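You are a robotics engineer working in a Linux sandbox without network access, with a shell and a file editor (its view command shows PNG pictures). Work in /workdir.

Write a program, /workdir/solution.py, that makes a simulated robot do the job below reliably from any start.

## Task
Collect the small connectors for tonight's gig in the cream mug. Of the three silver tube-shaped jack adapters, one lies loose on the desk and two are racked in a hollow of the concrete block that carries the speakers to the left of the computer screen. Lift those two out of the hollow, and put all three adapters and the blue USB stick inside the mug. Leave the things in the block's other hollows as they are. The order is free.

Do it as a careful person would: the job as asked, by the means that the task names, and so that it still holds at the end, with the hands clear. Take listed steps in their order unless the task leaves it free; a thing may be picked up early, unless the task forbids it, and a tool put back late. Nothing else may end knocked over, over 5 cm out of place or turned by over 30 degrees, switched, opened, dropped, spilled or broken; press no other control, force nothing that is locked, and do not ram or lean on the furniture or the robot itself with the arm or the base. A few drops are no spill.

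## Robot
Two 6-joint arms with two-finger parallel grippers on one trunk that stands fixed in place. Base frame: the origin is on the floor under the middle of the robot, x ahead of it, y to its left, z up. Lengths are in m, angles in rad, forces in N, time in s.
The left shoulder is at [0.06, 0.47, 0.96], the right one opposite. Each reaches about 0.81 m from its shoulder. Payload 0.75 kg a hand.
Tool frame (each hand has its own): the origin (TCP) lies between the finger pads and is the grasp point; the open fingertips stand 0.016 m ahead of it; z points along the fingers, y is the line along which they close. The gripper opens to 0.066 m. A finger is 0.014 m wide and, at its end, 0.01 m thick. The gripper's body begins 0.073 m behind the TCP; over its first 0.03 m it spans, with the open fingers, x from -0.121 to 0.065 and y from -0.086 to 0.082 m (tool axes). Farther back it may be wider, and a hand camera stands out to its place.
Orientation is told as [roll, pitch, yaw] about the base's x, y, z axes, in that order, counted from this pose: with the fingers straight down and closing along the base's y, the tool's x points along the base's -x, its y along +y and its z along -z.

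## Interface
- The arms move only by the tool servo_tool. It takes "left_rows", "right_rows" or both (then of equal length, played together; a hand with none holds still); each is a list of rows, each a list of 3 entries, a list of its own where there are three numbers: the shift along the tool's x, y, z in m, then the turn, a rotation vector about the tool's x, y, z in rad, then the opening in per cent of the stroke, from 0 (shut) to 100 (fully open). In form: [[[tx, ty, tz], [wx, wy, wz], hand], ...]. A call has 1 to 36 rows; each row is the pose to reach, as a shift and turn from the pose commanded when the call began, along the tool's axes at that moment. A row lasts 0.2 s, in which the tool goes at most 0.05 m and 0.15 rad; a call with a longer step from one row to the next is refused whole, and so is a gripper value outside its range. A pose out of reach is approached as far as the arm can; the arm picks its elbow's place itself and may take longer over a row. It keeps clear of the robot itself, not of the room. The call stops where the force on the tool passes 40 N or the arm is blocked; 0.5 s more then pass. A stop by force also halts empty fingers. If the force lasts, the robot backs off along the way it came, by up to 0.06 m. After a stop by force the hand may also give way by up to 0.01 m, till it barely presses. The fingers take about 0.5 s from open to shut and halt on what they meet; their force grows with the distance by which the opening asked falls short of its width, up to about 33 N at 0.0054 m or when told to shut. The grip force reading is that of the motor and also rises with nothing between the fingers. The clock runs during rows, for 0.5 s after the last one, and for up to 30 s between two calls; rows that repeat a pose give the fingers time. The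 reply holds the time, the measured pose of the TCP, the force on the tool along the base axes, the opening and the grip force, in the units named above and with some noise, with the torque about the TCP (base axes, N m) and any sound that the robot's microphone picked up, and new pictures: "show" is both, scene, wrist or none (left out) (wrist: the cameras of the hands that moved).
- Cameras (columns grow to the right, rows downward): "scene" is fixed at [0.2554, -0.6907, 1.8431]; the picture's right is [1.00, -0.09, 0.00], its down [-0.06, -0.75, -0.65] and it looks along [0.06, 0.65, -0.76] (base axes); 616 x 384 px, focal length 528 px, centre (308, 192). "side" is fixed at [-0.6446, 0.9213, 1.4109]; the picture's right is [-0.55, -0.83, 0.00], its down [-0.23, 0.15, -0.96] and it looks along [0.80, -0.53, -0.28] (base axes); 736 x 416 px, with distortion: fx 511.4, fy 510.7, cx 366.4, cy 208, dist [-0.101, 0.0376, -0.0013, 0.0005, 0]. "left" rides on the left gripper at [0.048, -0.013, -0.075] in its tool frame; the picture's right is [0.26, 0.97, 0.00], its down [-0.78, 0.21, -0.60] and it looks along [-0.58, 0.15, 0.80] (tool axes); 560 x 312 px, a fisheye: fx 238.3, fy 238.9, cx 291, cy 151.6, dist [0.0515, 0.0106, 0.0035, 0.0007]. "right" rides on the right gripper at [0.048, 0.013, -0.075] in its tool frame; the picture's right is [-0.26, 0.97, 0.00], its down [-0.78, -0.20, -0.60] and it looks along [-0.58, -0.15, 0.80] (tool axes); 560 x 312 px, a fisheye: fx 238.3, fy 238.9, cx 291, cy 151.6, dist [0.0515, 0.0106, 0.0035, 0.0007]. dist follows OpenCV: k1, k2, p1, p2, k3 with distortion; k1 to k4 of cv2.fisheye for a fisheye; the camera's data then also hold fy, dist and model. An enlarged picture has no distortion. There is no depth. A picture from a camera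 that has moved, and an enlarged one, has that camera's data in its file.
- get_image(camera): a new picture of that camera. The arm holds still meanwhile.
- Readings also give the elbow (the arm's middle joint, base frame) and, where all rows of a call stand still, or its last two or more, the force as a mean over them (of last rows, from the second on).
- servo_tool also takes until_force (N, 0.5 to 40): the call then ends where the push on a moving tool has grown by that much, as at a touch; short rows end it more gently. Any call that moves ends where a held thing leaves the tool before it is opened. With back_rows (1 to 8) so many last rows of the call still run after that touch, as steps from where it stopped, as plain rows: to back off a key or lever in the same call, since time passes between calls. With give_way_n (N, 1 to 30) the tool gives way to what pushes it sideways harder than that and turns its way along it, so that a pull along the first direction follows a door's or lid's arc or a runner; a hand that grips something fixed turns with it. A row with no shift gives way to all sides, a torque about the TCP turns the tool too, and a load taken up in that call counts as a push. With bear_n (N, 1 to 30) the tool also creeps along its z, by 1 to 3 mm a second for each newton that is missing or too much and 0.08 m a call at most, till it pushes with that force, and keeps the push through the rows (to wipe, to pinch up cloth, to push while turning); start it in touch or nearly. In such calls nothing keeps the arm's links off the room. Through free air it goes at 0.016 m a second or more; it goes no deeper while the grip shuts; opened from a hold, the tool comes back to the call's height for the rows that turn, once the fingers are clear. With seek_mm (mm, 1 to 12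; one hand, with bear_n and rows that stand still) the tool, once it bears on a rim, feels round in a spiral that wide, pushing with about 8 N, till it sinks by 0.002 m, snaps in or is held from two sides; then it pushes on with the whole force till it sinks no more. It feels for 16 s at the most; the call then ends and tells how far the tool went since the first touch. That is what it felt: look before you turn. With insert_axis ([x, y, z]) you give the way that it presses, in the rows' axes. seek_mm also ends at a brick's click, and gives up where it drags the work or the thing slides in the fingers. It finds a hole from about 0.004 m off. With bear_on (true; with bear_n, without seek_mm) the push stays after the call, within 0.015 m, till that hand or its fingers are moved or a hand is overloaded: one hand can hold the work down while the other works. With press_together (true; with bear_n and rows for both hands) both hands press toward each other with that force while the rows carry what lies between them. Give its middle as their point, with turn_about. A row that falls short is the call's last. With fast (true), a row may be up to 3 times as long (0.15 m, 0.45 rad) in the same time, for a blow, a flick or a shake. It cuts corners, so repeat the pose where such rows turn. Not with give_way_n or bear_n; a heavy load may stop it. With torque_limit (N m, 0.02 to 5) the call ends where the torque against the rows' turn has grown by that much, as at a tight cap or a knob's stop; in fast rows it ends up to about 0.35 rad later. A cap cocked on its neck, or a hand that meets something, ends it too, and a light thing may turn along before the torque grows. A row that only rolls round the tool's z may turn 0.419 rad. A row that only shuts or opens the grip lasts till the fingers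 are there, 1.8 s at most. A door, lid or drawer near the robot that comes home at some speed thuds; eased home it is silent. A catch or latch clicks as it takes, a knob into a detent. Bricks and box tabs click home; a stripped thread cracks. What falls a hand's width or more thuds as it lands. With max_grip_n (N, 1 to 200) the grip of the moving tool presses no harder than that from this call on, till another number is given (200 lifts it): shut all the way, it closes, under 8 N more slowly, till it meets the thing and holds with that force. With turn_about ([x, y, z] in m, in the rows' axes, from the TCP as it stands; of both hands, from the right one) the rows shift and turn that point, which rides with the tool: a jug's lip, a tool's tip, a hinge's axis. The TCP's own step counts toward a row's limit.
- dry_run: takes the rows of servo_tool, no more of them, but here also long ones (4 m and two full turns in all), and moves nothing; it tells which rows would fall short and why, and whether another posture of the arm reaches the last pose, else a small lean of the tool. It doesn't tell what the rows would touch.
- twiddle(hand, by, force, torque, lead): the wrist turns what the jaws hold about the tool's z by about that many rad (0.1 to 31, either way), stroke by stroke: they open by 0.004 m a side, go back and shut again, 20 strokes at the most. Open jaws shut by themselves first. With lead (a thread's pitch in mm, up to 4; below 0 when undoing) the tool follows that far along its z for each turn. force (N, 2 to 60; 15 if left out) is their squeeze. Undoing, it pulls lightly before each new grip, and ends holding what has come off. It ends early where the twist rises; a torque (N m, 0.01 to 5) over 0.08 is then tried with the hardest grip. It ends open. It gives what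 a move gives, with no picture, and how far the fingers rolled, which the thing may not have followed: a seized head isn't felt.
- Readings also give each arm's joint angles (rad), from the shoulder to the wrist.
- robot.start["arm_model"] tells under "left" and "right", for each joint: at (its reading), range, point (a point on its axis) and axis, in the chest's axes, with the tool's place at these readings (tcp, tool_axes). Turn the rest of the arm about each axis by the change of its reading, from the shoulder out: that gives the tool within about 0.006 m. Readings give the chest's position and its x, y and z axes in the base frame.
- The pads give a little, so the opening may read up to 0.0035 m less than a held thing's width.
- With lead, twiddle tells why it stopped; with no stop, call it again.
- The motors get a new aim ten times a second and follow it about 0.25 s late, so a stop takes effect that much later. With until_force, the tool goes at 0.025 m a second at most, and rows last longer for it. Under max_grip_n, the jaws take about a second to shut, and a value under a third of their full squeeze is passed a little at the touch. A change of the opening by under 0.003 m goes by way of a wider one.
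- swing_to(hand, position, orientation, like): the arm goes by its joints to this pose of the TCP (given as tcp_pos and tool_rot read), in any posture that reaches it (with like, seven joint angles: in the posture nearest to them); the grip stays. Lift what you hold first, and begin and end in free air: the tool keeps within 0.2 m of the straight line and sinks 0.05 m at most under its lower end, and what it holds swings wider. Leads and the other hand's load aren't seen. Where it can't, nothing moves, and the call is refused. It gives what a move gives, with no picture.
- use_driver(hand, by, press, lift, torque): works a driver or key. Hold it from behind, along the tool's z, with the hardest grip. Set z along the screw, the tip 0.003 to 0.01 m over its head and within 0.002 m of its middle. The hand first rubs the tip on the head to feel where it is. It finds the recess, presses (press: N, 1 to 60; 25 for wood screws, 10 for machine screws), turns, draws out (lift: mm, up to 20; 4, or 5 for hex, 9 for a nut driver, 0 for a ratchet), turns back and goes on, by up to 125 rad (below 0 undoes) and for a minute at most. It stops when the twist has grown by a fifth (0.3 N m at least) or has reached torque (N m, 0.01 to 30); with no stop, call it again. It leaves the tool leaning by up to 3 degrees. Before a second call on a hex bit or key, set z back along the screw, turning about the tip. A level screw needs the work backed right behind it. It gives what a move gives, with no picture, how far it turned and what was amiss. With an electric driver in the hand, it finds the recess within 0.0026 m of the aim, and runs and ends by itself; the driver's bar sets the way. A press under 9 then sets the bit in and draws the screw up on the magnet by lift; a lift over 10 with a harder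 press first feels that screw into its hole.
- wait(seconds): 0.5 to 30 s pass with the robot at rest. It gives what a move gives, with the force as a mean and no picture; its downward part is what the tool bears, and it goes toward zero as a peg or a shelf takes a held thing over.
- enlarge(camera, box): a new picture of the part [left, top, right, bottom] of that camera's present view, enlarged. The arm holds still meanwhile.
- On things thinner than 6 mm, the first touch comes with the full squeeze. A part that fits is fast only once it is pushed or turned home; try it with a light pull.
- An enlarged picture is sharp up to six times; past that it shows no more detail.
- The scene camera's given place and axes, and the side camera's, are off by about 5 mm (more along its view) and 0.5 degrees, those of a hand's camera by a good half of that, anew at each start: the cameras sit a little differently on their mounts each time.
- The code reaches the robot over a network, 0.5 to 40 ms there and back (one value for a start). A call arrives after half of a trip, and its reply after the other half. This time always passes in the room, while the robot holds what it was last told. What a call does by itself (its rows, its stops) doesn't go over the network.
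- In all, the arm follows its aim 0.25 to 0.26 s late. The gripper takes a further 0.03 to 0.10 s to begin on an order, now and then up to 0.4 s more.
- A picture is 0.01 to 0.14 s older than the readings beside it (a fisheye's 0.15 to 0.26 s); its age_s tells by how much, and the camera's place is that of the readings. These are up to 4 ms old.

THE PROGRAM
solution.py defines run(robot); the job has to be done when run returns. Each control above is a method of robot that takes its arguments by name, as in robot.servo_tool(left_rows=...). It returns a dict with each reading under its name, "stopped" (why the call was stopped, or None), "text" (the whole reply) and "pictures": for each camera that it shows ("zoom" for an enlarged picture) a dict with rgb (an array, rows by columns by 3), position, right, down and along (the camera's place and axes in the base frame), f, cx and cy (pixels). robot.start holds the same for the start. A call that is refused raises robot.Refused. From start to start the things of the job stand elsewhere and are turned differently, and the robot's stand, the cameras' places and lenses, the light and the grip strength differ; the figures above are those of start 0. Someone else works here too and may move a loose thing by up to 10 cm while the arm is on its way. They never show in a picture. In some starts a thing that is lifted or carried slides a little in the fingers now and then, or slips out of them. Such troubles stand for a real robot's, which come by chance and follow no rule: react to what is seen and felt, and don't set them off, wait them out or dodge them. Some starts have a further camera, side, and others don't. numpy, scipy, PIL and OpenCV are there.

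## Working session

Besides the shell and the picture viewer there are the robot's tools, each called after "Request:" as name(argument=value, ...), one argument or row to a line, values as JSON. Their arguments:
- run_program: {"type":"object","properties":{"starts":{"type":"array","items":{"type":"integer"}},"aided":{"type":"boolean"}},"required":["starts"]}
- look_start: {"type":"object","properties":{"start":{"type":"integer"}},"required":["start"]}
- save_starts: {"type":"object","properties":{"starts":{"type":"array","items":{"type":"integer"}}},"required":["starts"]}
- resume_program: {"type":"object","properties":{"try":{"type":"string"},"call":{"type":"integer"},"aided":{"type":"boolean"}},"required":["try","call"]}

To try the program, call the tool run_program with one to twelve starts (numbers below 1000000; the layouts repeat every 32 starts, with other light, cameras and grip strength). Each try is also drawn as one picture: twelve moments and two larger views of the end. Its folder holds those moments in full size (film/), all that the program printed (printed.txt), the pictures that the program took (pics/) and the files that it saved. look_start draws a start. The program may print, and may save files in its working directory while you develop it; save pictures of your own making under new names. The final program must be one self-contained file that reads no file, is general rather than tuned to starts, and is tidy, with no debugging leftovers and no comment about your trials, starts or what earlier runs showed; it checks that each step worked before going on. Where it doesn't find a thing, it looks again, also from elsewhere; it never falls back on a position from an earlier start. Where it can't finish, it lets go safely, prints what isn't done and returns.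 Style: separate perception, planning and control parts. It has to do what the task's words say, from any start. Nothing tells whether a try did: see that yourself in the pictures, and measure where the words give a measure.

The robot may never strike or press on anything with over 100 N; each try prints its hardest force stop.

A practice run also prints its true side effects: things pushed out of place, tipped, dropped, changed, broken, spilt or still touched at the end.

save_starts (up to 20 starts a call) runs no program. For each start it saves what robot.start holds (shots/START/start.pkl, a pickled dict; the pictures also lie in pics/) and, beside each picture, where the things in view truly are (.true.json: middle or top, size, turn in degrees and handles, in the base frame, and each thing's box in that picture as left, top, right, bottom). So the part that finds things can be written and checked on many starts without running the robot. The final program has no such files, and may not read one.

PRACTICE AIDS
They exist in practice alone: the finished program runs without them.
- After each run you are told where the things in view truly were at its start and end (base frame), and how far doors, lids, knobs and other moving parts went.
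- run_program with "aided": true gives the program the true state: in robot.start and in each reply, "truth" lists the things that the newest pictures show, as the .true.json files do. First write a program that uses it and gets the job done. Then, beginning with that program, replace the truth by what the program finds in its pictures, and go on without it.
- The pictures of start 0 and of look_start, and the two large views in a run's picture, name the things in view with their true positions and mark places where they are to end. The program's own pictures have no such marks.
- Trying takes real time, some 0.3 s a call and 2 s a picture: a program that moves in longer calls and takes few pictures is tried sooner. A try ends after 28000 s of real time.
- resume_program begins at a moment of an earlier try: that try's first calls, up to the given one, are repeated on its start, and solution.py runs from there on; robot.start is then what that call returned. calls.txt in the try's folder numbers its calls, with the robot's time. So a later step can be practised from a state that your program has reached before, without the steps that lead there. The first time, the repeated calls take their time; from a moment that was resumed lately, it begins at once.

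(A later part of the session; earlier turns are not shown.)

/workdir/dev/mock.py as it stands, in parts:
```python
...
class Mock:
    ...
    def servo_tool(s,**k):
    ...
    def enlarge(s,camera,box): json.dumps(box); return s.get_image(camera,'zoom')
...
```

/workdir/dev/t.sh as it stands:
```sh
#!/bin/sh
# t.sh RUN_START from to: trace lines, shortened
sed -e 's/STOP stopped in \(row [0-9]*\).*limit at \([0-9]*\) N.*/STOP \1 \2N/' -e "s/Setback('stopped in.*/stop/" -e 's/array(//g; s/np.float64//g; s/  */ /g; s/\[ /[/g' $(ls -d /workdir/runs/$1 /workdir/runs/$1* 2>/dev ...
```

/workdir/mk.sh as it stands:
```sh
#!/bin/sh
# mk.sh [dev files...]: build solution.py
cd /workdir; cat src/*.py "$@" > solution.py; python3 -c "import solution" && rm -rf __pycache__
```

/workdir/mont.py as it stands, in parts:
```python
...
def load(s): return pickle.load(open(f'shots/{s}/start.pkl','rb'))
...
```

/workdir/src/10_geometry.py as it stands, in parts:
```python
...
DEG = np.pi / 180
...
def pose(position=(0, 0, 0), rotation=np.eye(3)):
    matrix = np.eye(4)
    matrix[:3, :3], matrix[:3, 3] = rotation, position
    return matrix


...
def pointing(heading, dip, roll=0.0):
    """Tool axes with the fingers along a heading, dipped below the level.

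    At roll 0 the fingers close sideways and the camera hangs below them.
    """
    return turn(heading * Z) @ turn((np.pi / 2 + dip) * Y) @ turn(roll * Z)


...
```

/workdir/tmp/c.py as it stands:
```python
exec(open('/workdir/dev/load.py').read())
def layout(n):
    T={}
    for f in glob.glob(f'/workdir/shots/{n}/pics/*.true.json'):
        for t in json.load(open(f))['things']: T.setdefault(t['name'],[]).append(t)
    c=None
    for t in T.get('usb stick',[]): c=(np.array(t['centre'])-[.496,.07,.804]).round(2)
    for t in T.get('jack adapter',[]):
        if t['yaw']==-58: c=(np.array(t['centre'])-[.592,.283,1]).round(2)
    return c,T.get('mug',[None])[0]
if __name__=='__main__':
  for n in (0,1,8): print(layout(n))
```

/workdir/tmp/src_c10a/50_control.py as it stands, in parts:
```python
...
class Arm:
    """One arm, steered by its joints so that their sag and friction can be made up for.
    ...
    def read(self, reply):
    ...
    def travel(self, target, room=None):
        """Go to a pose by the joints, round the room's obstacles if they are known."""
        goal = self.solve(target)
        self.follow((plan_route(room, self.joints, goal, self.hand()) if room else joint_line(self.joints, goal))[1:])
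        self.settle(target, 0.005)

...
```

```bash
cd /workdir; cat > tmp/a.py <<'E'
exec(open('/workdir/tmp/c.py').read().split("if __name__")[0])
T={}
for n in range(32):
    c,m=layout(n)
    for f in glob.glob(f'/workdir/shots/{n}/pics/*.true.json'):
        for t in json.load(open(f))['things']:
            if ' key' in t['name'] or 'button' in t['name']: continue
            T.setdefault(t['name'],[]).append((n,t,c))
for k,v in T.items():
    n,t,c=v[0]
    print(k,len({x[0] for x in v}),(np.array(t.get('centre',t.get('top')))-c).round(3),t.get('size'),t.get('yaw'),[a for a in t if a not in('name','centre','size','yaw','box')])
E
python3 tmp/a.py; ls start0/pics shots/0/pics
```

```text
jack adapter 32 [0.592 0.283 1.   ] [0.013, 0.011, 0.048] -58.0 ['tilt', 'foot_top_z']
mug 32 [ 0.379 -0.068  0.847] [0.116, 0.078, 0.095] -79.0 ['tilt', 'foot_top_z', 'handles']
usb stick 32 [0.496 0.07  0.804] [0.018, 0.009, 0.052] -90.0 ['tilt', 'foot_top_z']
floor lamp switch 13 [0.535 0.93  0.991] None None ['moves', 'axis', 'pivot', 'now', 'shut_open']
space bar 1 [ 0.387 -0.406  0.807] None None ['moves', 'axis', 'now', 'shut_open']
wrist rest 1 [ 0.396 -0.783  0.812] [0.114, 0.112, 0.025] -90.0 ['tilt', 'foot_top_z']
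interface level dial 1 [ 0.538 -0.231  0.846] None None ['handles', 'moves', 'axis', 'pivot', 'now', 'shut_open']
shots/0/pics:
000_left.json
000_left.png
000_left.true.json
000_right.json
000_right.png
000_right.true.json
000_scene.json
000_scene.png
000_scene.true.json
000_side.json
000_side.png
000_side.true.json

start0/pics:
000_left.json
000_left.png
000_right.json
000_right.png
000_scene.json
000_scene.png
000_side.json
000_side.png
```

View /workdir/start0/pics/000_scene.png

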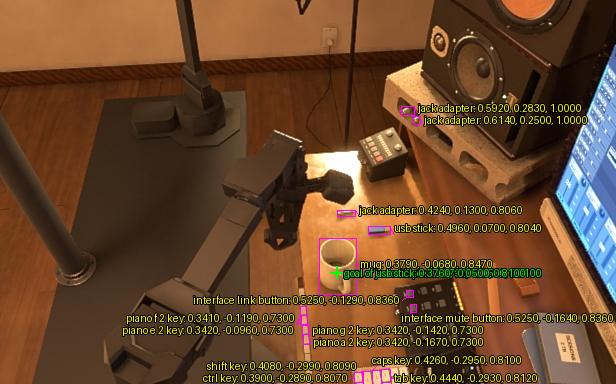

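```bash
cd /workdir; cat > tmp/a.py <<'E'
import glob,pickle,re,numpy as np
T={}
def walk(o,f,d=0):
    if isinstance(o,dict):
        if 'name' in o and 'centre' in o:
            if ' key' not in o['name'] and 'button' not in o['name']: T.setdefault(o['name'],[]).append((f,o))
            return
        for v in o.values(): walk(v,f,d+1)
    elif isinstance(o,(list,tuple)) and d<7:
        for v in o[:600]: walk(v,f,d+1)
for f in sorted(glob.glob('runs/0[0-2]*/data.pkl')):
    try: walk(pickle.load(open(f,'rb')),f)
    except Exception as e: print(f,e)
for k,v in T.items(): print(k,len(v),v[0][0],{a:b for a,b in v[0][1].items() if a in('centre','size','yaw')})
E
python3 tmp/a.py; cat runs/*/calls.txt 2>/dev/null | head -3; ls runs/045_start230 runs/045_start230/* | head -40
```

```text
jack adapter 13062 runs/005_start19/data.pkl {'centre': [0.642, 0.283, 1.0], 'size': [0.013, 0.011, 0.048], 'yaw': -58.0}
mug 4366 runs/005_start19/data.pkl {'centre': [0.399, -0.004, 0.847], 'size': [0.116, 0.078, 0.095], 'yaw': -4.0}
usb stick 4366 runs/005_start19/data.pkl {'centre': [0.546, 0.07, 0.804], 'size': [0.018, 0.009, 0.052], 'yaw': -90.0}
floor lamp switch 20 runs/005_start19/data.pkl {'centre': [0.585, 0.93, 0.991]}
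space bar 9 runs/005_start19/data.pkl {'centre': [0.437, -0.406, 0.807]}
pocket tuner 118 runs/005_start19/data.pkl {'centre': [0.711, 0.176, 1.013], 'size': [0.04, 0.036, 0.038], 'yaw': -59.0}
portable recorder 118 runs/005_start19/data.pkl {'centre': [0.588, 0.283, 0.848], 'size': [0.104, 0.1, 0.096], 'yaw': -78.0}
wooden wedge 116 runs/005_start19/data.pkl {'centre': [0.751, 0.069, 1.006], 'size': [0.012, 0.062, 0.025], 'yaw': -130.0}
concrete block 1033 runs/005_start19/data.pkl {'centre': [0.793, 0.219, 1.018], 'size': [0.397, 0.26, 0.092], 'yaw': -62.0}
active speaker 83 runs/005_start19/data.pkl {'centre': [0.838, 0.22, 1.184], 'size': [0.33, 0.246, 0.24], 'yaw': -68.0}
interface level dial 1 runs/006_start32/data.pkl {'centre': [0.538, -0.231, 0.846]}
wrist rest 1 runs/006_start48/data.pkl {'centre': [0.496, -0.433, 0.812], 'size': [0.114, 0.112, 0.025], 'yaw': -90.0}
1 0.1 s enlarge
2 0.1 s enlarge
3 0.1 s enlarge
runs/045_start230/calls.txt
runs/045_start230/data.pkl
runs/045_start230/film.png
runs/045_start230/printed.txt
runs/045_start230/solution.py
runs/045_start230/trace.txt

runs/045_start230:
calls.txt
data.pkl
film
film.png
pics
printed.txt
solution.py
trace.txt

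runs/045_start230/film:
00_0s.png
01_62s.png
02_86s.png
03_125s.png
04_164s.png
05_241s.png
06_305s.png
07_437s.png
08_550s.png
09_761s.png
10_895s.png
11_1012s.png

runs/045_start230/pics:
000_left.json
000_left.png
000_right.json
000_right.png
000_scene.json
000_scene.png
000_side.json
000_side.png
```

```bash
cd /workdir; cat > solution.py <<'E'
import numpy as np, cv2
def run(robot):
    T={}; ims=[]
    for cam,(w,h) in (('scene',(616,384)),('side',(736,416))):
        for i in range(4):
            for j in range(3):
                try: r=robot.enlarge(camera=cam,box=[int(i*w/4),int(j*h/3),int((i+1)*w/4),int((j+1)*h/3)])
                except robot.Refused: continue
                for t in r.get('truth',[]):
                    if ' key' not in t['name'] and 'button' not in t['name']: T[t['name'],tuple(t.get('centre',()))]=t.get('size')
    r=robot.enlarge(camera='scene',box=[400,190,616,384]); cv2.imwrite('z.png',np.asarray(r['pictures']['zoom']['rgb'])[...,::-1])
    for t in r.get('truth',[]): print(t['name'],end='; ')
    for k,v in T.items(): print(k,v)
E
```

```text
(no output)
```

Request:
run_program(
  starts=[0],
  aided=true,
)

```text
start 0: the program ran to its end; ended at 1 s after 25 calls; force stops 0; side effects: none; picture: runs/046_start0/film.png
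truly, at the start (base frame, m): jack adapter middle [0.592, 0.283, 1.0], turned -58.0 degrees; mug middle [0.379, -0.068, 0.847], turned -79.0 degrees; jack adapter middle [0.614, 0.25, 1.0], turned -60.0 degrees; jack adapter middle [0.424, 0.13, 0.806], turned -90.0 degrees; usb stick middle [0.496, 0.07, 0.804], turned -90.0 degrees; floor lamp switch middle [0.535, 0.93, 0.991], turned to 24.0 degrees (shut 0.0, open 24.0); ctrl key middle [0.39, -0.289, 0.807], slid to -0.0 (shut 0.0, open 0.002); shift key middle [0.408, -0.299, 0.809], slid to -0.0 (shut 0.0, open 0.002); caps key middle [0.426, -0.295, 0.81], slid to -0.0 (shut 0.0, open 0.002); interface link button middle [0.525, -0.129, 0.836], slid to -0.0 (shut 0.0, open 0.002); interface mute button middle [0.525, -0.164, 0.836], slid to -0.0 (shut 0.0, open 0.002); tab key middle [0.444, -0.293, 0.812], slid to -0.0 (shut 0.0, open 0.002); piano g 2 key middle [0.342, -0.142, 0.73], turned to -0.0 degrees (shut 0.0, open 3.0); piano f 2 key middle [0.341, -0.119, 0.73], turned to -0.0 degrees (shut 0.0, open 3.0); piano a 2 key middle [0.342, -0.167, 0.73], turned to -0.0 degrees (shut 0.0, open 3.0); piano e 2 key middle [0.342, -0.096, 0.73], turned to -0.0 degrees (shut 0.0, open 3.0)
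truly, at the end (base frame, m): jack adapter middle [0.592, 0.283, 1.0], turned -58.0 degrees; mug middle [0.379, -0.068, 0.847], turned -79.0 degrees; jack adapter middle [0.614, 0.25, 1.0], turned -60.0 degrees; jack adapter middle [0.424, 0.13, 0.806], turned -90.0 degrees; usb stick middle [0.496, 0.07, 0.804], turned -90.0 degrees; floor lamp switch middle [0.535, 0.93, 0.991], turned to 24.0 degrees (shut 0.0, open 24.0); ctrl key middle [0.39, -0.289, 0.807], slid to -0.0 (shut 0.0, open 0.002); shift key middle [0.408, -0.299, 0.809], slid to -0.0 (shut 0.0, open 0.002); caps key middle [0.426, -0.295, 0.81], slid to -0.0 (shut 0.0, open 0.002); interface link button middle [0.525, -0.129, 0.836], slid to -0.0 (shut 0.0, open 0.002); interface mute button middle [0.525, -0.164, 0.836], slid to -0.0 (shut 0.0, open 0.002); tab key middle [0.444, -0.293, 0.812], slid to -0.0 (shut 0.0, open 0.002); piano g 2 key middle [0.342, -0.142, 0.73], turned to -0.0 degrees (shut 0.0, open 3.0); piano f 2 key middle [0.341, -0.119, 0.73], turned to -0.0 degrees (shut 0.0, open 3.0); piano a 2 key middle [0.342, -0.167, 0.73], turned to -0.0 degrees (shut 0.0, open 3.0); piano e 2 key middle [0.342, -0.096, 0.73], turned to -0.0 degrees (shut 0.0, open 3.0)
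truly, parts that move: floor lamp switch turns from 0 (shut) to 24 (open) degrees: 24 at the start, 24 to 24 on the way, 24 at the end; ctrl key slides from 0 (shut) to 2 (open) mm: -0 at the start, -0 to -0 on the way, -0 at the end; shift key slides from 0 (shut) to 2 (open) mm: -0 at the start, -0 to -0 on the way, -0 at the end; caps key slides from 0 (shut) to 2 (open) mm: -0 at the start, -0 to -0 on the way, -0 at the end; interface link button slides from 0 (shut) to 2 (open) mm: -0 at the start, -0 to -0 on the way, -0 at the end; interface mute button slides from 0 (shut) to 2 (open) mm: -0 at the start, -0 to -0 on the way, -0 at the end; tab key slides from 0 (shut) to 2 (open) mm: -0 at the start, -0 to -0 on the way, -0 at the end; piano g 2 key turns from 0 (shut) to 3 (open) degrees: -0 at the start, -0 to -0 on the way, -0 at the end
jack adapter; mug; jack adapter; jack adapter; usb stick; floor lamp switch; ctrl key; shift key; caps key; interface link button; interface mute button; tab key; piano g 2 key; piano f 2 key; piano a 2 key; piano e 2 key; ('jack adapter', (0.592, 0.283, 1.0)) [0.013, 0.011, 0.048]
('mug', (0.379, -0.068, 0.847)) [0.116, 0.078, 0.095]
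('jack adapter', (0.614, 0.25, 1.0)) [0.013, 0.011, 0.048]
('jack adapter', (0.424, 0.13, 0.806)) [0.013, 0.011, 0.048]
('usb stick', (0.496, 0.07, 0.804)) [0.018, 0.009, 0.052]
('floor lamp switch', (0.535, 0.93, 0.991)) None
```

```bash
cd /workdir; cat > tmp/lab.py <<'E'

def run(robot):
    arm=Arm(robot,"right"); ims=[]
    for p,h,d in (((0.52,-0.26,1.10),20,70),((0.55,-0.12,1.08),35,65),((0.53,-0.4,1.08),0,70)):
        arm.travel(pose(p,pointing(h*DEG,d*DEG)))
        r=robot.servo_tool(right_rows=[[[0,0,0],[0,0,0],100]],show="wrist")
        ims.append(np.asarray(r['pictures']['right']['rgb'])[::-1,::-1,::-1])
        print([(t['name'],t.get('centre'),t.get('size')) for t in r['truth'] if t['name'] not in('jack adapter','mug','usb stick') and ' key' not in t['name']])
    cv2.imwrite('z.png',np.hstack(ims))
E
./mk.sh tmp/lab.py
```

```text
(no output)
```

Request:
run_program(
  starts=[0],
  aided=true,
)

```text
start 0: the program ran to its end; ended at 16 s after 7 calls; force stops 0; side effects: none; picture: runs/047_start0/film.png
truly, at the start (base frame, m): jack adapter middle [0.592, 0.283, 1.0], turned -58.0 degrees; mug middle [0.379, -0.068, 0.847], turned -79.0 degrees; jack adapter middle [0.614, 0.25, 1.0], turned -60.0 degrees; jack adapter middle [0.424, 0.13, 0.806], turned -90.0 degrees; usb stick middle [0.496, 0.07, 0.804], turned -90.0 degrees; floor lamp switch middle [0.535, 0.93, 0.991], turned to 24.0 degrees (shut 0.0, open 24.0); ctrl key middle [0.39, -0.289, 0.807], slid to -0.0 (shut 0.0, open 0.002); shift key middle [0.408, -0.299, 0.809], slid to -0.0 (shut 0.0, open 0.002); caps key middle [0.426, -0.295, 0.81], slid to -0.0 (shut 0.0, open 0.002); interface link button middle [0.525, -0.129, 0.836], slid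 to -0.0 (shut 0.0, open 0.002); interface mute button middle [0.525, -0.164, 0.836], slid to -0.0 (shut 0.0, open 0.002); tab key middle [0.444, -0.293, 0.812], slid to -0.0 (shut 0.0, open 0.002); piano g 2 key middle [0.342, -0.142, 0.73], turned to -0.0 degrees (shut 0.0, open 3.0); piano f 2 key middle [0.341, -0.119, 0.73], turned to -0.0 degrees (shut 0.0, open 3.0); piano a 2 key middle [0.342, -0.167, 0.73], turned to -0.0 degrees (shut 0.0, open 3.0); piano e 2 key middle [0.342, -0.096, 0.73], turned to -0.0 degrees (shut 0.0, open 3.0)
truly, at the end (base frame, m): jack adapter middle [0.592, 0.283, 1.0], turned -58.0 degrees; mug middle [0.379, -0.068, 0.847], turned -79.0 degrees; jack adapter middle [0.614, 0.25, 1.0], turned -60.0 degrees; jack adapter middle [0.424, 0.13, 0.806], turned -90.0 degrees; usb stick middle [0.496, 0.07, 0.804], turned -90.0 degrees; controller active button middle [0.584, -0.433, 0.896], slid to -0.0 (shut 0.0, open 0.002); controller synth button middle [0.581, -0.381, 0.893], slid to -0.0 (shut 0.0, open 0.002); controller tape button middle [0.581, -0.355, 0.893], slid to -0.0 (shut 0.0, open 0.002); controller passive button middle [0.585, -0.461, 0.897], slid to -0.0 (shut 0.0, open 0.002); controller phones knob middle [0.55, -0.419, 0.875], turned to 0.0 degrees (shut 0.0, open 270.0); controller daw button middle [0.581, -0.327, 0.893], slid to -0.0 (shut 0.0, open 0.002); controller mute button middle [0.585, -0.489, 0.897], slid to -0.0 (shut 0.0, open 0.002); controller volume knob middle [0.547, -0.471, 0.877], turned to 100.0 degrees (shut 0.0, open 270.0); controller trim b knob middle [0.543, -0.36, 0.869], turned to 150.0 degrees (shut 0.0, open 270.0); controller trim a knob middle [0.544, -0.336, 0.869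], turned to 135.0 degrees (shut 0.0, open 270.0); grey backup drive middle [0.725, -0.345, 0.986], turned -100.0 degrees
truly, parts that move: floor lamp switch turns from 0 (shut) to 24 (open) degrees: 24 at the start, 24 to 24 on the way, 24 at the end; ctrl key slides from 0 (shut) to 2 (open) mm: -0 at the start, -0 to -0 on the way, -0 at the end; shift key slides from 0 (shut) to 2 (open) mm: -0 at the start, -0 to -0 on the way, -0 at the end; caps key slides from 0 (shut) to 2 (open) mm: -0 at the start, -0 to -0 on the way, -0 at the end; interface link button slides from 0 (shut) to 2 (open) mm: -0 at the start, -0 to -0 on the way, -0 at the end; interface mute button slides from 0 (shut) to 2 (open) mm: -0 at the start, -0 to -0 on the way, -0 at the end; tab key slides from 0 (shut) to 2 (open) mm: -0 at the start, -0 to -0 on the way, -0 at the end; piano g 2 key turns from 0 (shut) to 3 (open) degrees: -0 at the start, -0 to -0 on the way, -0 at the end
[('wooden shim', [0.645, -0.215, 0.973], [0.13, 0.018, 0.003]), ('controller daw button', [0.581, -0.327, 0.893], None), ('leather pick pouch', [0.705, -0.202, 0.982], [0.036, 0.062, 0.019]), ('controller tape button', [0.581, -0.355, 0.893], None), ('controller trim a knob', [0.544, -0.336, 0.869], None), ('controller synth button', [0.581, -0.381, 0.893], None), ('grey backup drive', [0.725, -0.345, 0.986], [0.126, 0.08, 0.021]), ('controller trim b knob', [0.543, -0.36, 0.869], None), ('interface level dial', [0.538, -0.231, 0.846], None), ('interface output button', [0.591, -0.245, 0.85], None), ('interface input button', [0.591, -0.219, 0.85], None)]
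[('wooden shim', [0.645, -0.215, 0.973], [0.13, 0.018, 0.003]), ('leather pick pouch', [0.705, -0.202, 0.982], [0.036, 0.062, 0.019]), ('interface 48v button', [0.586, -0.13, 0.848], None), ('interface pad button', [0.585, -0.166, 0.848], None), ('interface cut button', [0.556, -0.129, 0.842], None), ('interface phase button', [0.555, -0.165, 0.842], None), ('interface link button', [0.525, -0.129, 0.836], None), ('interface mute button', [0.525, -0.164, 0.836], None), ('interface input button', [0.591, -0.219, 0.85], None), ('wooden wedge', [0.701, 0.069, 1.006], [0.012, 0.062, 0.025]), ('interface level dial', [0.538, -0.231, 0.846], None)]
[('controller active button', [0.584, -0.433, 0.896], None), ('controller synth button', [0.581, -0.381, 0.893], None), ('controller tape button', [0.581, -0.355, 0.893], None), ('controller passive button', [0.585, -0.461, 0.897], None), ('controller phones knob', [0.55, -0.419, 0.875], None), ('controller daw button', [0.581, -0.327, 0.893], None), ('controller mute button', [0.585, -0.489, 0.897], None), ('controller volume knob', [0.547, -0.471, 0.877], None), ('controller trim b knob', [0.543, -0.36, 0.869], None), ('controller trim a knob', [0.544, -0.336, 0.869], None), ('grey backup drive', [0.725, -0.345, 0.986], [0.126, 0.08, 0.021])]
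```

View /workdir/runs/047_start0/z.png

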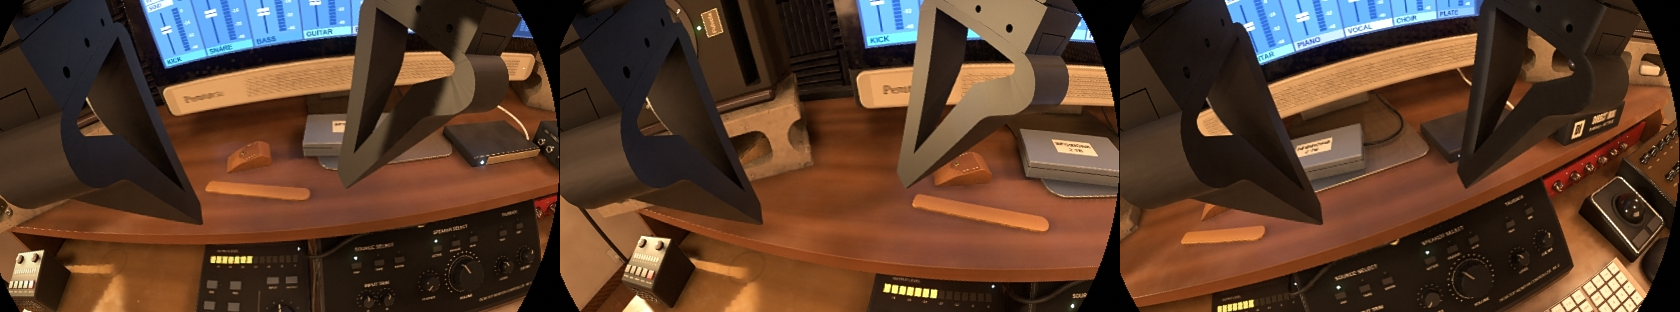

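```bash
cd /workdir
cp -r src tmp/src_c10b; dev/t.sh 045_start289 160 235 140 | grep -v find_mug; echo; dev/t.sh 045_start241 178 245 140| grep -v find_mug; echo; dev/t.sh 045_start233 180 230 140| grep -v find_mug;  dev/t.sh 045_start230 170 205 140| grep -v find_mug
```

```text
162 find_connectors p47 0.67[594.9 91. 807.7] h10 2.9s
163 find_connectors p48 0.79[593.9 89. 807.7] h0 1.3s
163 plan_desk_grasp p48 h165 d115 l8 tip [27.9 0.7 2.6] op 40 gap 10 2.7s
166 find_again p49 0.83[597.7 78.1 807.7] h5 0.7s
166 plan_desk_grasp p49 h165 d111 l16 tip [19.2 2.3 6.1] op 40 gap 10 5.9s
168 find_again p50 0.86[596.7 79.2 807.7] h5 0.7s
171 find_again p51 0.86[596. 77.8 807.7] h5 0.5s
173 find_again p52 0.84[596.7 75.7 807.7] h6 0.5s
184 touch_down p52 796.0 F [-23. 18. 5.]
185 find_again p53 0.82[595.7 71.2 800.5] h10 0.4s
191 touch_down p53 795.7 F [-23. 17. 6.]
192 find_again p54 0.82[596. 71.4 800.2] h7 0.5s
196 EXC in grip Setback('the fingers did not get the USB stick')
197 fetch_loose USB stick
197 search USB stick
200 find_connectors p55 0.67[596.4 79. 807.9] h0 2.7s
201 find_connectors p56 0.80[595.4 79. 807.9] h0 1.3s
201 plan_desk_grasp p56 h165 d116 l16 tip [18.4 2.7 6.6] op 40 gap 10 5.3s
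203 find_again p57 0.82[597.1 68.1 807.9] h-3 0.7s
206 find_again p58 0.84[596.4 66. 807.9] h-3 0.5s
208 find_again p59 0.83[596.4 65.3 807.9] h-2 0.5s
218 touch_down p59 795.3 F [-22. 16. 7.]
219 find_again p60 0.80[596.2 59.7 799.8] h-3 0.5s
226 touch_down p60 795.2 F [-11. 11. 7.]
227 find_again p61 0.86[596.6 60.8 799.7] h-3 0.5s
230 grip p61 op 17.0 held [-22.5 -1.2 9.8 -160.3 -5.2 -37.4] j[458 58 831] y-141 t0 m[464 33 847] y-85 t0 j[462 50 813] y127 t90 j[484 50 83
230 deliver
231 plan_release p61 h154 d110 l0 mid [0.6 1.1 71.1] 0.9s
233 sight_mug p62 mug [465.2 57. 805.5] held mid [-9.2 -0.5 149.1] j[458 58 831] y-141 t0 m[464 33 847] y-85 t0 j[462 50 813] y127 t90 j[484
235 sight_mug p63 mug [465.4 55.6 801.8] held mid [-0.1 3.5 118.6] j[458 58 831] y-141 t0 m[464 33 847] y-85 t0 j[462 50 813] y127 t90 j[484

179 find_connectors p53 0.51[387.1 30.3 809.6] h120 2.7s
179 fetch_loose USB stick
179 search USB stick
182 find_connectors p54 0.70[553.6 60.3 808.3] h0 2.4s
183 find_connectors p55 0.86[554.6 60.3 808.3] h0 1.2s
183 plan_desk_grasp p55 h165 d106 l16 tip [19.9 1.9 5.5] op 40 gap 12 6.7s
185 find_again p56 0.89[554.2 64.1 808.3] h0 0.7s
190 find_again p57 0.90[550.1 64.1 808.3] h-0 0.5s
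192 find_again p58 0.87[546.6 64.8 808.3] h2 0.5s
201 touch_down p58 802.9 F [-14. 9. 7.]
202 find_again p59 0.69[545.3 63.5 807.4] h4 0.5s
206 EXC in grip Setback('the fingers did not get the USB stick')
207 fetch_loose USB stick
207 search USB stick
210 find_connectors p60 0.73[556.6 48.3 806.5] h-10 2.8s
211 find_connectors p61 0.88[557.6 47.3 806.5] h-10 1.3s
211 plan_desk_grasp p61 h165 d110 l8 tip [20.5 0.3 1.5] op 32 gap 9 3.9s
213 find_again p62 0.88[554.4 50.4 806.5] h-10 0.7s
213 plan_desk_grasp p62 h165 d110 l8 tip [28.3 0.5 2. ] op 40 gap 10 4.5s
215 find_again p63 0.89[554.1 50.1 806.5] h-10 0.8s
218 find_again p64 0.87[550.6 48.7 806.5] h-9 0.6s
221 find_again p65 0.49[546.4 52.2 806.5] h-11 0.6s
228 touch_down p65 803.7 F [-22. 18. 7.]
229 find_again p66 0.74[544.4 52.1 808.2] h-11 0.6s
237 touch_down p66 803.7 F [-22. 19. 6.]
238 find_again p67 0.64[543.3 51.8 808.2] h-12 0.6s
241 grip p67 op 17.4 held [-33.5 -0.1 4. -169.1 -2.2 -31.4] j[380 47 813] y-156 t90 m[415 53 847] y3 t0 j[400 58 813] y22 t90 j[414 59 813] 
241 deliver
242 plan_release p67 h149 d100 l0 mid [-0.6 0.5 71. ] 1.3s
244 sight_mug p68 mug [400.1 42.8 811.6] held mid [-6.4 7.3 145.5] j[380 47 813] y-156 t90 m[415 53 847] y3 t0 j[400 58 813] y22 t90 j[414 5

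184 fetch_loose jack adapter
184 search jack adapter
187 find_connectors p54 3.7s
190 find_connectors p55 0.17[574.6 401.1 809.9] h10 3.3s
193 find_connectors p56 3.3s
196 find_connectors p57 0.50[608.5 -86.2 811.9] h90 0.47[403. -195.7 811.9] h90 0.47[397. -63.7 811.9] h90 0.19[605.5 87.8 811.9] h-30 3.1s
197 find_connectors p58 0.59[401. -188.7 811.9] h-90 1.4s
197 plan_desk_grasp p58 h-165 d131 l-12 tip [6.6 -1.9 4.4] op 34 gap 56 0.7s
200 find_again p59 0.17[379.7 -170.8 811.9] h-92 0.8s
200 EXC in fetch_loose Setback('the jack adapter is not where it was')
200 fetch_loose jack adapter
200 search jack adapter
203 find_connectors p60 3.0s
206 find_connectors p61 0.17[552.1 402.6 809.8] h170 0.16[592.6 402.6 809.8] h10 0.16[445.6 105.6 809.8] h80 2.9s
209 find_connectors p62 2.9s
212 find_connectors p63 0.50[610. -89.2 811.6] h-90 0.34[403. -195.7 811.6] h90 0.29[397. -60.7 811.6] h90 2.8s
213 find_connectors p64 0.59[402. -198.7 811.6] h90 1.2s
213 EXC in fetch_loose Setback('the hand has no room at the jack adapter')
213 fetch_loose jack adapter
213 search jack adapter
216 find_connectors p65 2.6s
219 find_connectors p66 0.16[573.1 398.1 809.7] h-20 3.1s
222 find_connectors p67 2.9s
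225 find_connectors p68 0.60[397. -62.2 812.1] h90 0.59[401.5 -195.7 812.1] h90 0.51[610. -89.2 812.1] h90 0.23[400. -155.2 812.1] h-90 2.8s
226 find_connectors p69 0.66[396. -50.2 812.1] h90 1.5s
226 plan_desk_grasp p69 h-0 d110 l-4 tip [9.3 -0.1 -1.8] op 22 gap 12 0.3s
228 find_again p70 0.55[399.2 -23.9 812.1] h92 0.6s
228 plan_desk_grasp p70 h15 d105 l-8 tip [10. -0. -0.1] op 34 gap 10 1.2s
230 find_again p71 0.50[397.4 -24.3 812.1] h93 0.7s
230 plan_desk_grasp p71 h15 d130 l-8 tip [12. 0.9 2.6] op 34 gap 11 1.3s
172 touch_down p56 800.5 F [-18. 13. 9.]
173 find_again p57 0.36[523.8 127. 806.2] h3 0.5s
175 grip p57 op 11.7 held [-12.2 0. 8.6 -177.9 -0.1 -23.9] j[773 313 1000] y-62 t90 m[488 -30 847] y132 t0 j[505 -40 813] y43 t90 j[525 126 
175 deliver
176 plan_release p57 h-49 d50 l0 mid [-0.5 0.6 78.5] 0.3s
178 sight_mug p58 mug [498.3 -41.6 797.8] held mid [-11.2 26.1 164.1] j[773 313 1000] y-62 t90 m[488 -30 847] y132 t0 j[505 -40 813] y43 t90
181 sight_mug p59 mug [497.4 -43.8 798.6] held mid [0.4 3. 127. ] j[773 313 1000] y-62 t90 m[488 -30 847] y132 t0 j[505 -40 813] y43 t90 j[5
188 fetch_loose jack adapter
188 search jack adapter
191 find_connectors p60 0.45[596.7 -79.2 812. ] h110 0.28[413.7 -32.7 812. ] h-80 2.5s
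194 find_connectors p61 0.26[595.8 362.7 808.2] h180 0.22[555.3 361.2 808.2] h180 0.21[670.8 245.7 808.2] h-170 0.15[498.3 370.2 808.2] h110
197 find_connectors p62 0.22[721.1 204.6 808.2] h80 2.7s
200 find_connectors p63 0.56[409.7 -247.8 809.8] h-90 0.31[408.2 -207.3 809.8] h90 0.31[402.2 -97.8 809.8] h90 2.7s
201 find_connectors p64 0.61[407.7 -243.8 809.8] h90 1.3s
201 EXC in fetch_loose Setback('the hand has no room at the jack adapter')
201 fetch_loose jack adapter
201 search jack adapter
204 find_connectors p65 0.30[598.2 -82.2 811.7] h110 0.28[413.7 -31.2 811.7] h-90 2.9s
```

```bash
cd /workdir; cat src/20_camera.py src/25_block.py
```

```text
# =============================================================================
# Perception
# =============================================================================

class View:
    """A picture of the hand camera, with the hand's pose, its opening and what it holds."""

    def __init__(self, picture, hand=None, opening=None, mount=np.eye(4), held=None):
        self.rgb = np.asarray(picture["rgb"], np.float32)
        self.smooth = cv2.GaussianBlur(self.rgb, (0, 0), 0.7)
        axes = np.column_stack([picture[name] for name in ("right", "down", "along")])
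        self.camera = pose(picture["position"], axes) @ mount
        self.focal = np.array([picture["f"], picture.get("fy", picture["f"])])
        self.centre = np.array([picture["cx"], picture["cy"]]) - 0.5
        self.model, self.dist = picture.get("model"), picture.get("dist")
        self.size = np.array(self.rgb.shape[1::-1])
        self.hand, self.opening, self.held = hand, opening, held
        self.block = None       # the block's pose as it showed from here

    def pixels(self, points):
        x, y, z = np.moveaxis((points - self.camera[:3, 3]) @ self.camera[:3, :3], -1, 0)
        if self.model == "fisheye":
            radius = np.hypot(x, y) + 1e-12
            angle = np.minimum(np.arctan2(radius, z), 1.5)
            scale = angle * np.polyval(np.r_[self.dist[::-1], 1], angle ** 2) / radius
            a, b = x * scale, y * scale
        else:
            a, b = x / np.maximum(z, 1e-4), y / np.maximum(z, 1e-4)
            if self.model == "radial":
                k1, k2, p1, p2, k3 = self.dist
                r2 = np.minimum(a * a + b * b, 1.5)
                scale = np.polyval([k3, k2, k1, 1], r2)
                a, b = (a * scale + 2 * p1 * a * b + p2 * (r2 + 2 * a * a),
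                        b * scale + 2 * p2 * a * b + p1 * (r2 + 2 * b * b))
        return np.stack([a, b], -1) * self.focal + self.centre

    def colours(self, pixels, image=None):
        flat = pixels.reshape(-1, pixels.shape[-2], 2).astype(np.float32)
        image = self.smooth if image is None else image
        values = [cv2.remap(image, part, None, cv2.INTER_LINEAR, borderMode=cv2.BORDER_REPLICATE)
                  for part in np.array_split(flat, len(flat) // 30000 + 1)]
        return np.concatenate(values).reshape(pixels.shape[:-1] + image.shape[2:])

    def inside(self, pixels):
        fits = ((pixels > 2) & (pixels < self.size - 3)).all(-1)
        if self.model == "fisheye":
            fits &= np.linalg.norm((pixels - self.centre) / self.focal, axis=-1) < 1.12
        return fits

    def finger_mask(self):
        mask = np.zeros(self.rgb.shape[:2], np.uint8)
        parts = [self.held.points()] if self.held else []
        for finger in (1, -1):
            points = finger_hull(self.opening, finger)
            parts += [points[points[:, 2] > -0.04], points[points[:, 2] < -0.03]]
        for part in parts:
            corners = np.clip(self.pixels(place(self.hand, part)), -3e4, 3e4).astype(np.int32)
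            cv2.fillConvexPoly(mask, cv2.convexHull(corners), 255)
        return cv2.dilate(mask, np.ones((5, 5), np.uint8))

    def shows(self, pixels):
        """Which pixels are in the picture and not behind the fingers."""
        return self.inside(pixels) & (self.colours(pixels, self.finger_mask) == 0)


def normals_of(curves):
    tangent = unit(np.concatenate([np.gradient(curve, axis=-2) for curve in curves], -2) + 1e-12)
    return np.stack([tangent[..., 1], -tangent[..., 0]], -1)


def colour_step(before, after):
    """The strength of an edge of any colour, from 0 to 1."""
    change = np.linalg.norm(after - before, axis=-1)
    return change / (change + 12 + 0.1 * np.linalg.norm(after + before, axis=-1))


def rising_step(before, after):
    """The strength of an edge from dark to bright, from 0 to 1."""
    change = np.maximum((after - before).sum(-1), 0)
    return change / (change + 20 + 0.1 * (after + before).sum(-1))


def find_edges(view, curves, reach, step, masked):
    """The strongest edge across each point of the curves: place, normal and weight."""
    points, normals = np.vstack(curves), normals_of(curves)
    offsets = np.arange(-reach - 1, reach + 1.01, 0.25)
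    profile = view.colours(points[:, None] + offsets[:, None] * normals[:, None])
    before, after, offsets = profile[:, :-8], profile[:, 8:], offsets[4:-4]
    strength = step(before, after)
    change = np.linalg.norm(after - before, axis=-1) * (strength > 0)
    peaks = np.zeros_like(change, bool)
    peaks[:, 1:-1] = (change[:, 1:-1] >= change[:, :-2]) & (change[:, 1:-1] > change[:, 2:])
    merit = peaks * strength * (1 - 0.4 * (offsets / reach) ** 2)
    found = points + offsets[merit.argmax(1), None] * normals
    seen = view.shows(found) if masked else view.inside(found)
    return found, normals, np.minimum(merit.max(1) / 0.4, 1) * seen, seen


def fit_outline(views, outline, spread, reaches, step=colour_step, start=None, masked=True):
    """Fit parameters so that outline(view, parameters), curves in pixels, lies on edges.

    spread is how far each parameter is expected to be from zero; reaches are the
    search distances of the rounds, as angles. Gives the parameters and the share of
    the visible outline that lies on an edge.
    """
    spread = np.asarray(spread, float)
    values = np.zeros(len(spread)) if start is None else np.array(start, float)

    def points_at(parameters):
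        return np.vstack([curve for view in views for curve in outline(view, parameters)])

    for reach in reaches:
        parts = [find_edges(view, outline(view, values), max(1.5, reach * view.focal[0]), step, masked)
                 for view in views]
        found, normals, weight, seen = (np.concatenate(column) for column in zip(*parts))
        slack = np.concatenate([np.full(len(part[0]), max(0.5, reach * view.focal[0] / 3))
                                for view, part in zip(views, parts)])
        here = points_at(values)
        miss = ((found - here) * normals).sum(1) / slack
        slope = np.column_stack([((points_at(values + 1e-3 * change) - here) * normals).sum(1) * 1e3 / slack
                                 for change in np.diag(spread)])
        move = np.zeros(len(spread))
        for _ in range(6):
            trust = 0.25 * weight / (1 + (miss - slope @ move) ** 2) ** 2
            move = np.linalg.solve((slope.T * trust) @ slope + np.eye(len(spread)),
                                   slope.T @ (trust * miss) - values / spread)
        values = values + move * spread
    agrees = weight * (np.abs(miss - slope @ move) < 1.5)
    return values, agrees.sum() / max(seen.sum(), 0.25 * len(seen))


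def edge_support(view, curves, gap=1.0, step=colour_step, masked=True):
    """The mean edge strength along curves, which may hold many guesses at once."""
    points, normals = np.concatenate(curves, -2), normals_of(curves)
    seen = view.shows(points) if masked else view.inside(points)
    strength = step(view.colours(points - gap * normals), view.colours(points + gap * normals))
    return (strength * seen).sum(-1) / np.maximum(seen.sum(-1), 0.6 * seen.shape[-1])


# --- the hand camera's mount -------------------------------------------------

def finger_outline(opening):
    """The edges of the fingers that the hand camera sees against the background."""
    curves = []
    for finger in (1, -1):
        curves.append(finger_edge(span(0.002, 0.04, 0.002), opening, finger, True, True))
        if opening > 0.015:
            curves.append(finger_edge(span(0.002, 0.05, 0.002), opening, finger, False, False))
        if opening > 0.03 or finger > 0:
            corners = [finger_edge([0], opening, finger, side, False)[0] for side in (True, False)]
            curves.append(np.linspace(*corners, 8)[1:-1])
    return curves


def find_mount(views):
    """How the hand camera really sits, from the fingers: a correction and its merit."""
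    def outline(view, change):
        undo = view.camera @ inverse(nudge(change)) @ inverse(view.camera)
        play = change[6] * (view.opening - STROKE / 2) / STROKE + change[7]
        return [view.pixels(place(undo @ view.hand, curve)) for curve in finger_outline(view.opening + play)]

    shifts = lattice(*[span(-0.009, 0.009, 0.001)] * 3)
    support = sum(edge_support(view, [view.pixels(place(view.hand, curve) - (shifts @ view.camera[:3, :3].T)[:, None])
                                      for curve in finger_outline(view.opening)], 0.006 * view.focal[0], masked=False)
                  for view in views)
    best = shifts[np.argmax(support)]
    change, merit = fit_outline(views, outline, [0.004] * 3 + [0.005] * 3 + [0.0005] * 2,
                                (0.02, 0.012, 0.012, 0.008, 0.006, 0.006), start=np.r_[best, np.zeros(5)], masked=False)
    return nudge(change), merit


# --- the block ---------------------------------------------------------------

MOUTHS = [hollow_outline(*hollow) for hollow in HOLLOWS]


def fit_block(view, guess, leeway):
    """The block's pose as this picture shows it, and the merit of the fit."""
    sight = place(inverse(guess), view.camera[:3, 3])
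    cell = max(0.0015, leeway / 15)
    shifts = lattice([0], span(-leeway, leeway, cell), span(-leeway, leeway, cell))
    gap = max(cell * view.focal[0] / np.linalg.norm(sight), 1.5)
    trials = []
    for nearer, roll in lattice((-0.5, 0, 0.5), (-2, 0, 2)) * leeway if leeway > 0.01 else [(0, 0)]:
        trial = guess @ pose(nearer * unit(sight), turn(roll * X))
        curves = [view.pixels(place(trial, mouth[::2] + shifts[:, None])) for mouth in MOUTHS]
        support = edge_support(view, curves, gap, rising_step)
        trials.append((support.max(), trial @ pose(shifts[support.argmax()])))
    guess = max(trials, key=lambda pair: pair[0])[1]

    def outline(view, change):
        return [view.pixels(place(guess @ nudge(change), mouth)) for mouth in MOUTHS]

    change, merit = fit_outline([view], outline, [leeway] * 3 + [3 * leeway] * 3,
                                (0.03, 0.03, 0.02, 0.014, 0.01, 0.007, 0.005, 0.004), rising_step)
    return guess @ nudge(change), merit


def follow_block(view, guess):
    """Fit the block near a guess, with more leeway as long as the fit is doubtful."""
    fits = []
    for leeway in (0.008, 0.015, 0.022, 0.03):
        fits.append(fit_block(view, guess, leeway))
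        if fits[-1][1] > 0.8:
            break
    return max(fits, key=lambda fit: fit[1])


def find_block(view):
    """Search a picture for an upright face with the block's three hollows."""
    cell = 0.004
    across, up = span(*BLOCK_SIDES, cell), span(BLOCK_FOOT, BLOCK_TOP, cell)
    face = lattice([0], across, up)
    template = (in_hollow(face) < 0).reshape(len(across), len(up)).astype(np.float32)
    sideways, heights = span(-0.7, 0.7, cell), span(0.85, 1.2, cell)
    brightness, guesses = np.log(view.smooth.sum(-1) + 40), []
    for heading, distance in itertools.product(span(-30, 60, 10) * DEG, 0.2 * 1.05 ** np.arange(28)):
        plane = level_pose(view.camera[:3, 3] * [1, 1, 0], heading) @ pose(distance * X)
        pixels = view.pixels(place(plane, lattice([0], sideways, heights))).reshape(len(sideways), -1, 2)
        match = cv2.matchTemplate(view.colours(pixels, brightness), template, cv2.TM_CCOEFF_NORMED)
        seen = cv2.matchTemplate(view.shows(pixels).astype(np.float32), 0 * template + 1, cv2.TM_CCORR)
        match[seen < 0.8 * template.size] = 0
        i, j = np.unravel_index(match.argmax(), match.shape)
        guess = plane @ pose([0, sideways[i] - across[0], heights[j] - up[0]])
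        if np.linalg.norm(guess[:3, 3] - SHOULDER["left"]) < 0.85:
            guesses.append((match.max(), guess))
    guesses.sort(key=lambda pair: -pair[0])
    return max((fit_block(view, guess, 0.02) for _, guess in guesses[:4]), key=lambda fit: fit[1], default=(None, 0))


FACE_RIM = ring(BARREL_RADIUS, -130 * DEG, 130 * DEG)
FACE_SOCKET = ring(SOCKET_RADIUS, count=12)


def face_curves(view, middles):
    """The rim and the socket of barrel faces with these middles in the block's frame."""
    return [view.pixels(place(view.block, middles[..., None, :] + shape)) for shape in (FACE_RIM, FACE_SOCKET)]


def face_support(view, rim, socket):
    gap = 0.0005 * view.focal[0] / np.linalg.norm(view.block[:3, 3] - view.camera[:3, 3])
    return 0.75 * edge_support(view, [rim], gap, rising_step) + 0.25 * edge_support(view, [socket], gap)


def shows_face(view, face):
    """Whether a picture shows a barrel's face about where it was."""
    middles = face + lattice(span(-0.004, 0.004, 0.002), *[span(-0.003, 0.003, 0.0005)] * 2)
    return face_support(view, *face_curves(view, middles)).max() > 0.35


def find_barrel_faces(views):
    """The blunt ends of adapters in the hollow: (merit, middle in the block's frame), best first."""
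    places = lattice(span(-0.02, 0.135, 0.002), span(-0.035, 0.035, 0.0005), AXIS_HEIGHT + span(-0.0005, 0.0005, 0.0005))
    supports, discs, seen = [], [], 0
    for view in views:
        rim, socket = face_curves(view, places)
        supports.append(face_support(view, rim, socket))
        seen += np.minimum(view.shows(rim).mean(1) / 0.6, 1)
        discs.append((socket.mean(1), np.linalg.norm(rim[:, 0] - socket.mean(1), axis=1)))
    supports, faces = np.array(supports), []
    for _ in range(3):
        merit = supports.sum(0) / np.maximum(seen, 2)
        best = merit.argmax()
        change, _ = fit_outline(views, lambda view, change: face_curves(view, places[best] + change)[:1],
                                [0.01, 0.002, 0.0004], (0.005, 0.003, 0.002), rising_step)
        faces.append((merit[best], places[best] + change))
        for support, (middles, radii) in zip(supports, discs):
            support[np.linalg.norm(middles - middles[best], axis=1) < 0.8 * radii[best]] = 0
    return faces
```

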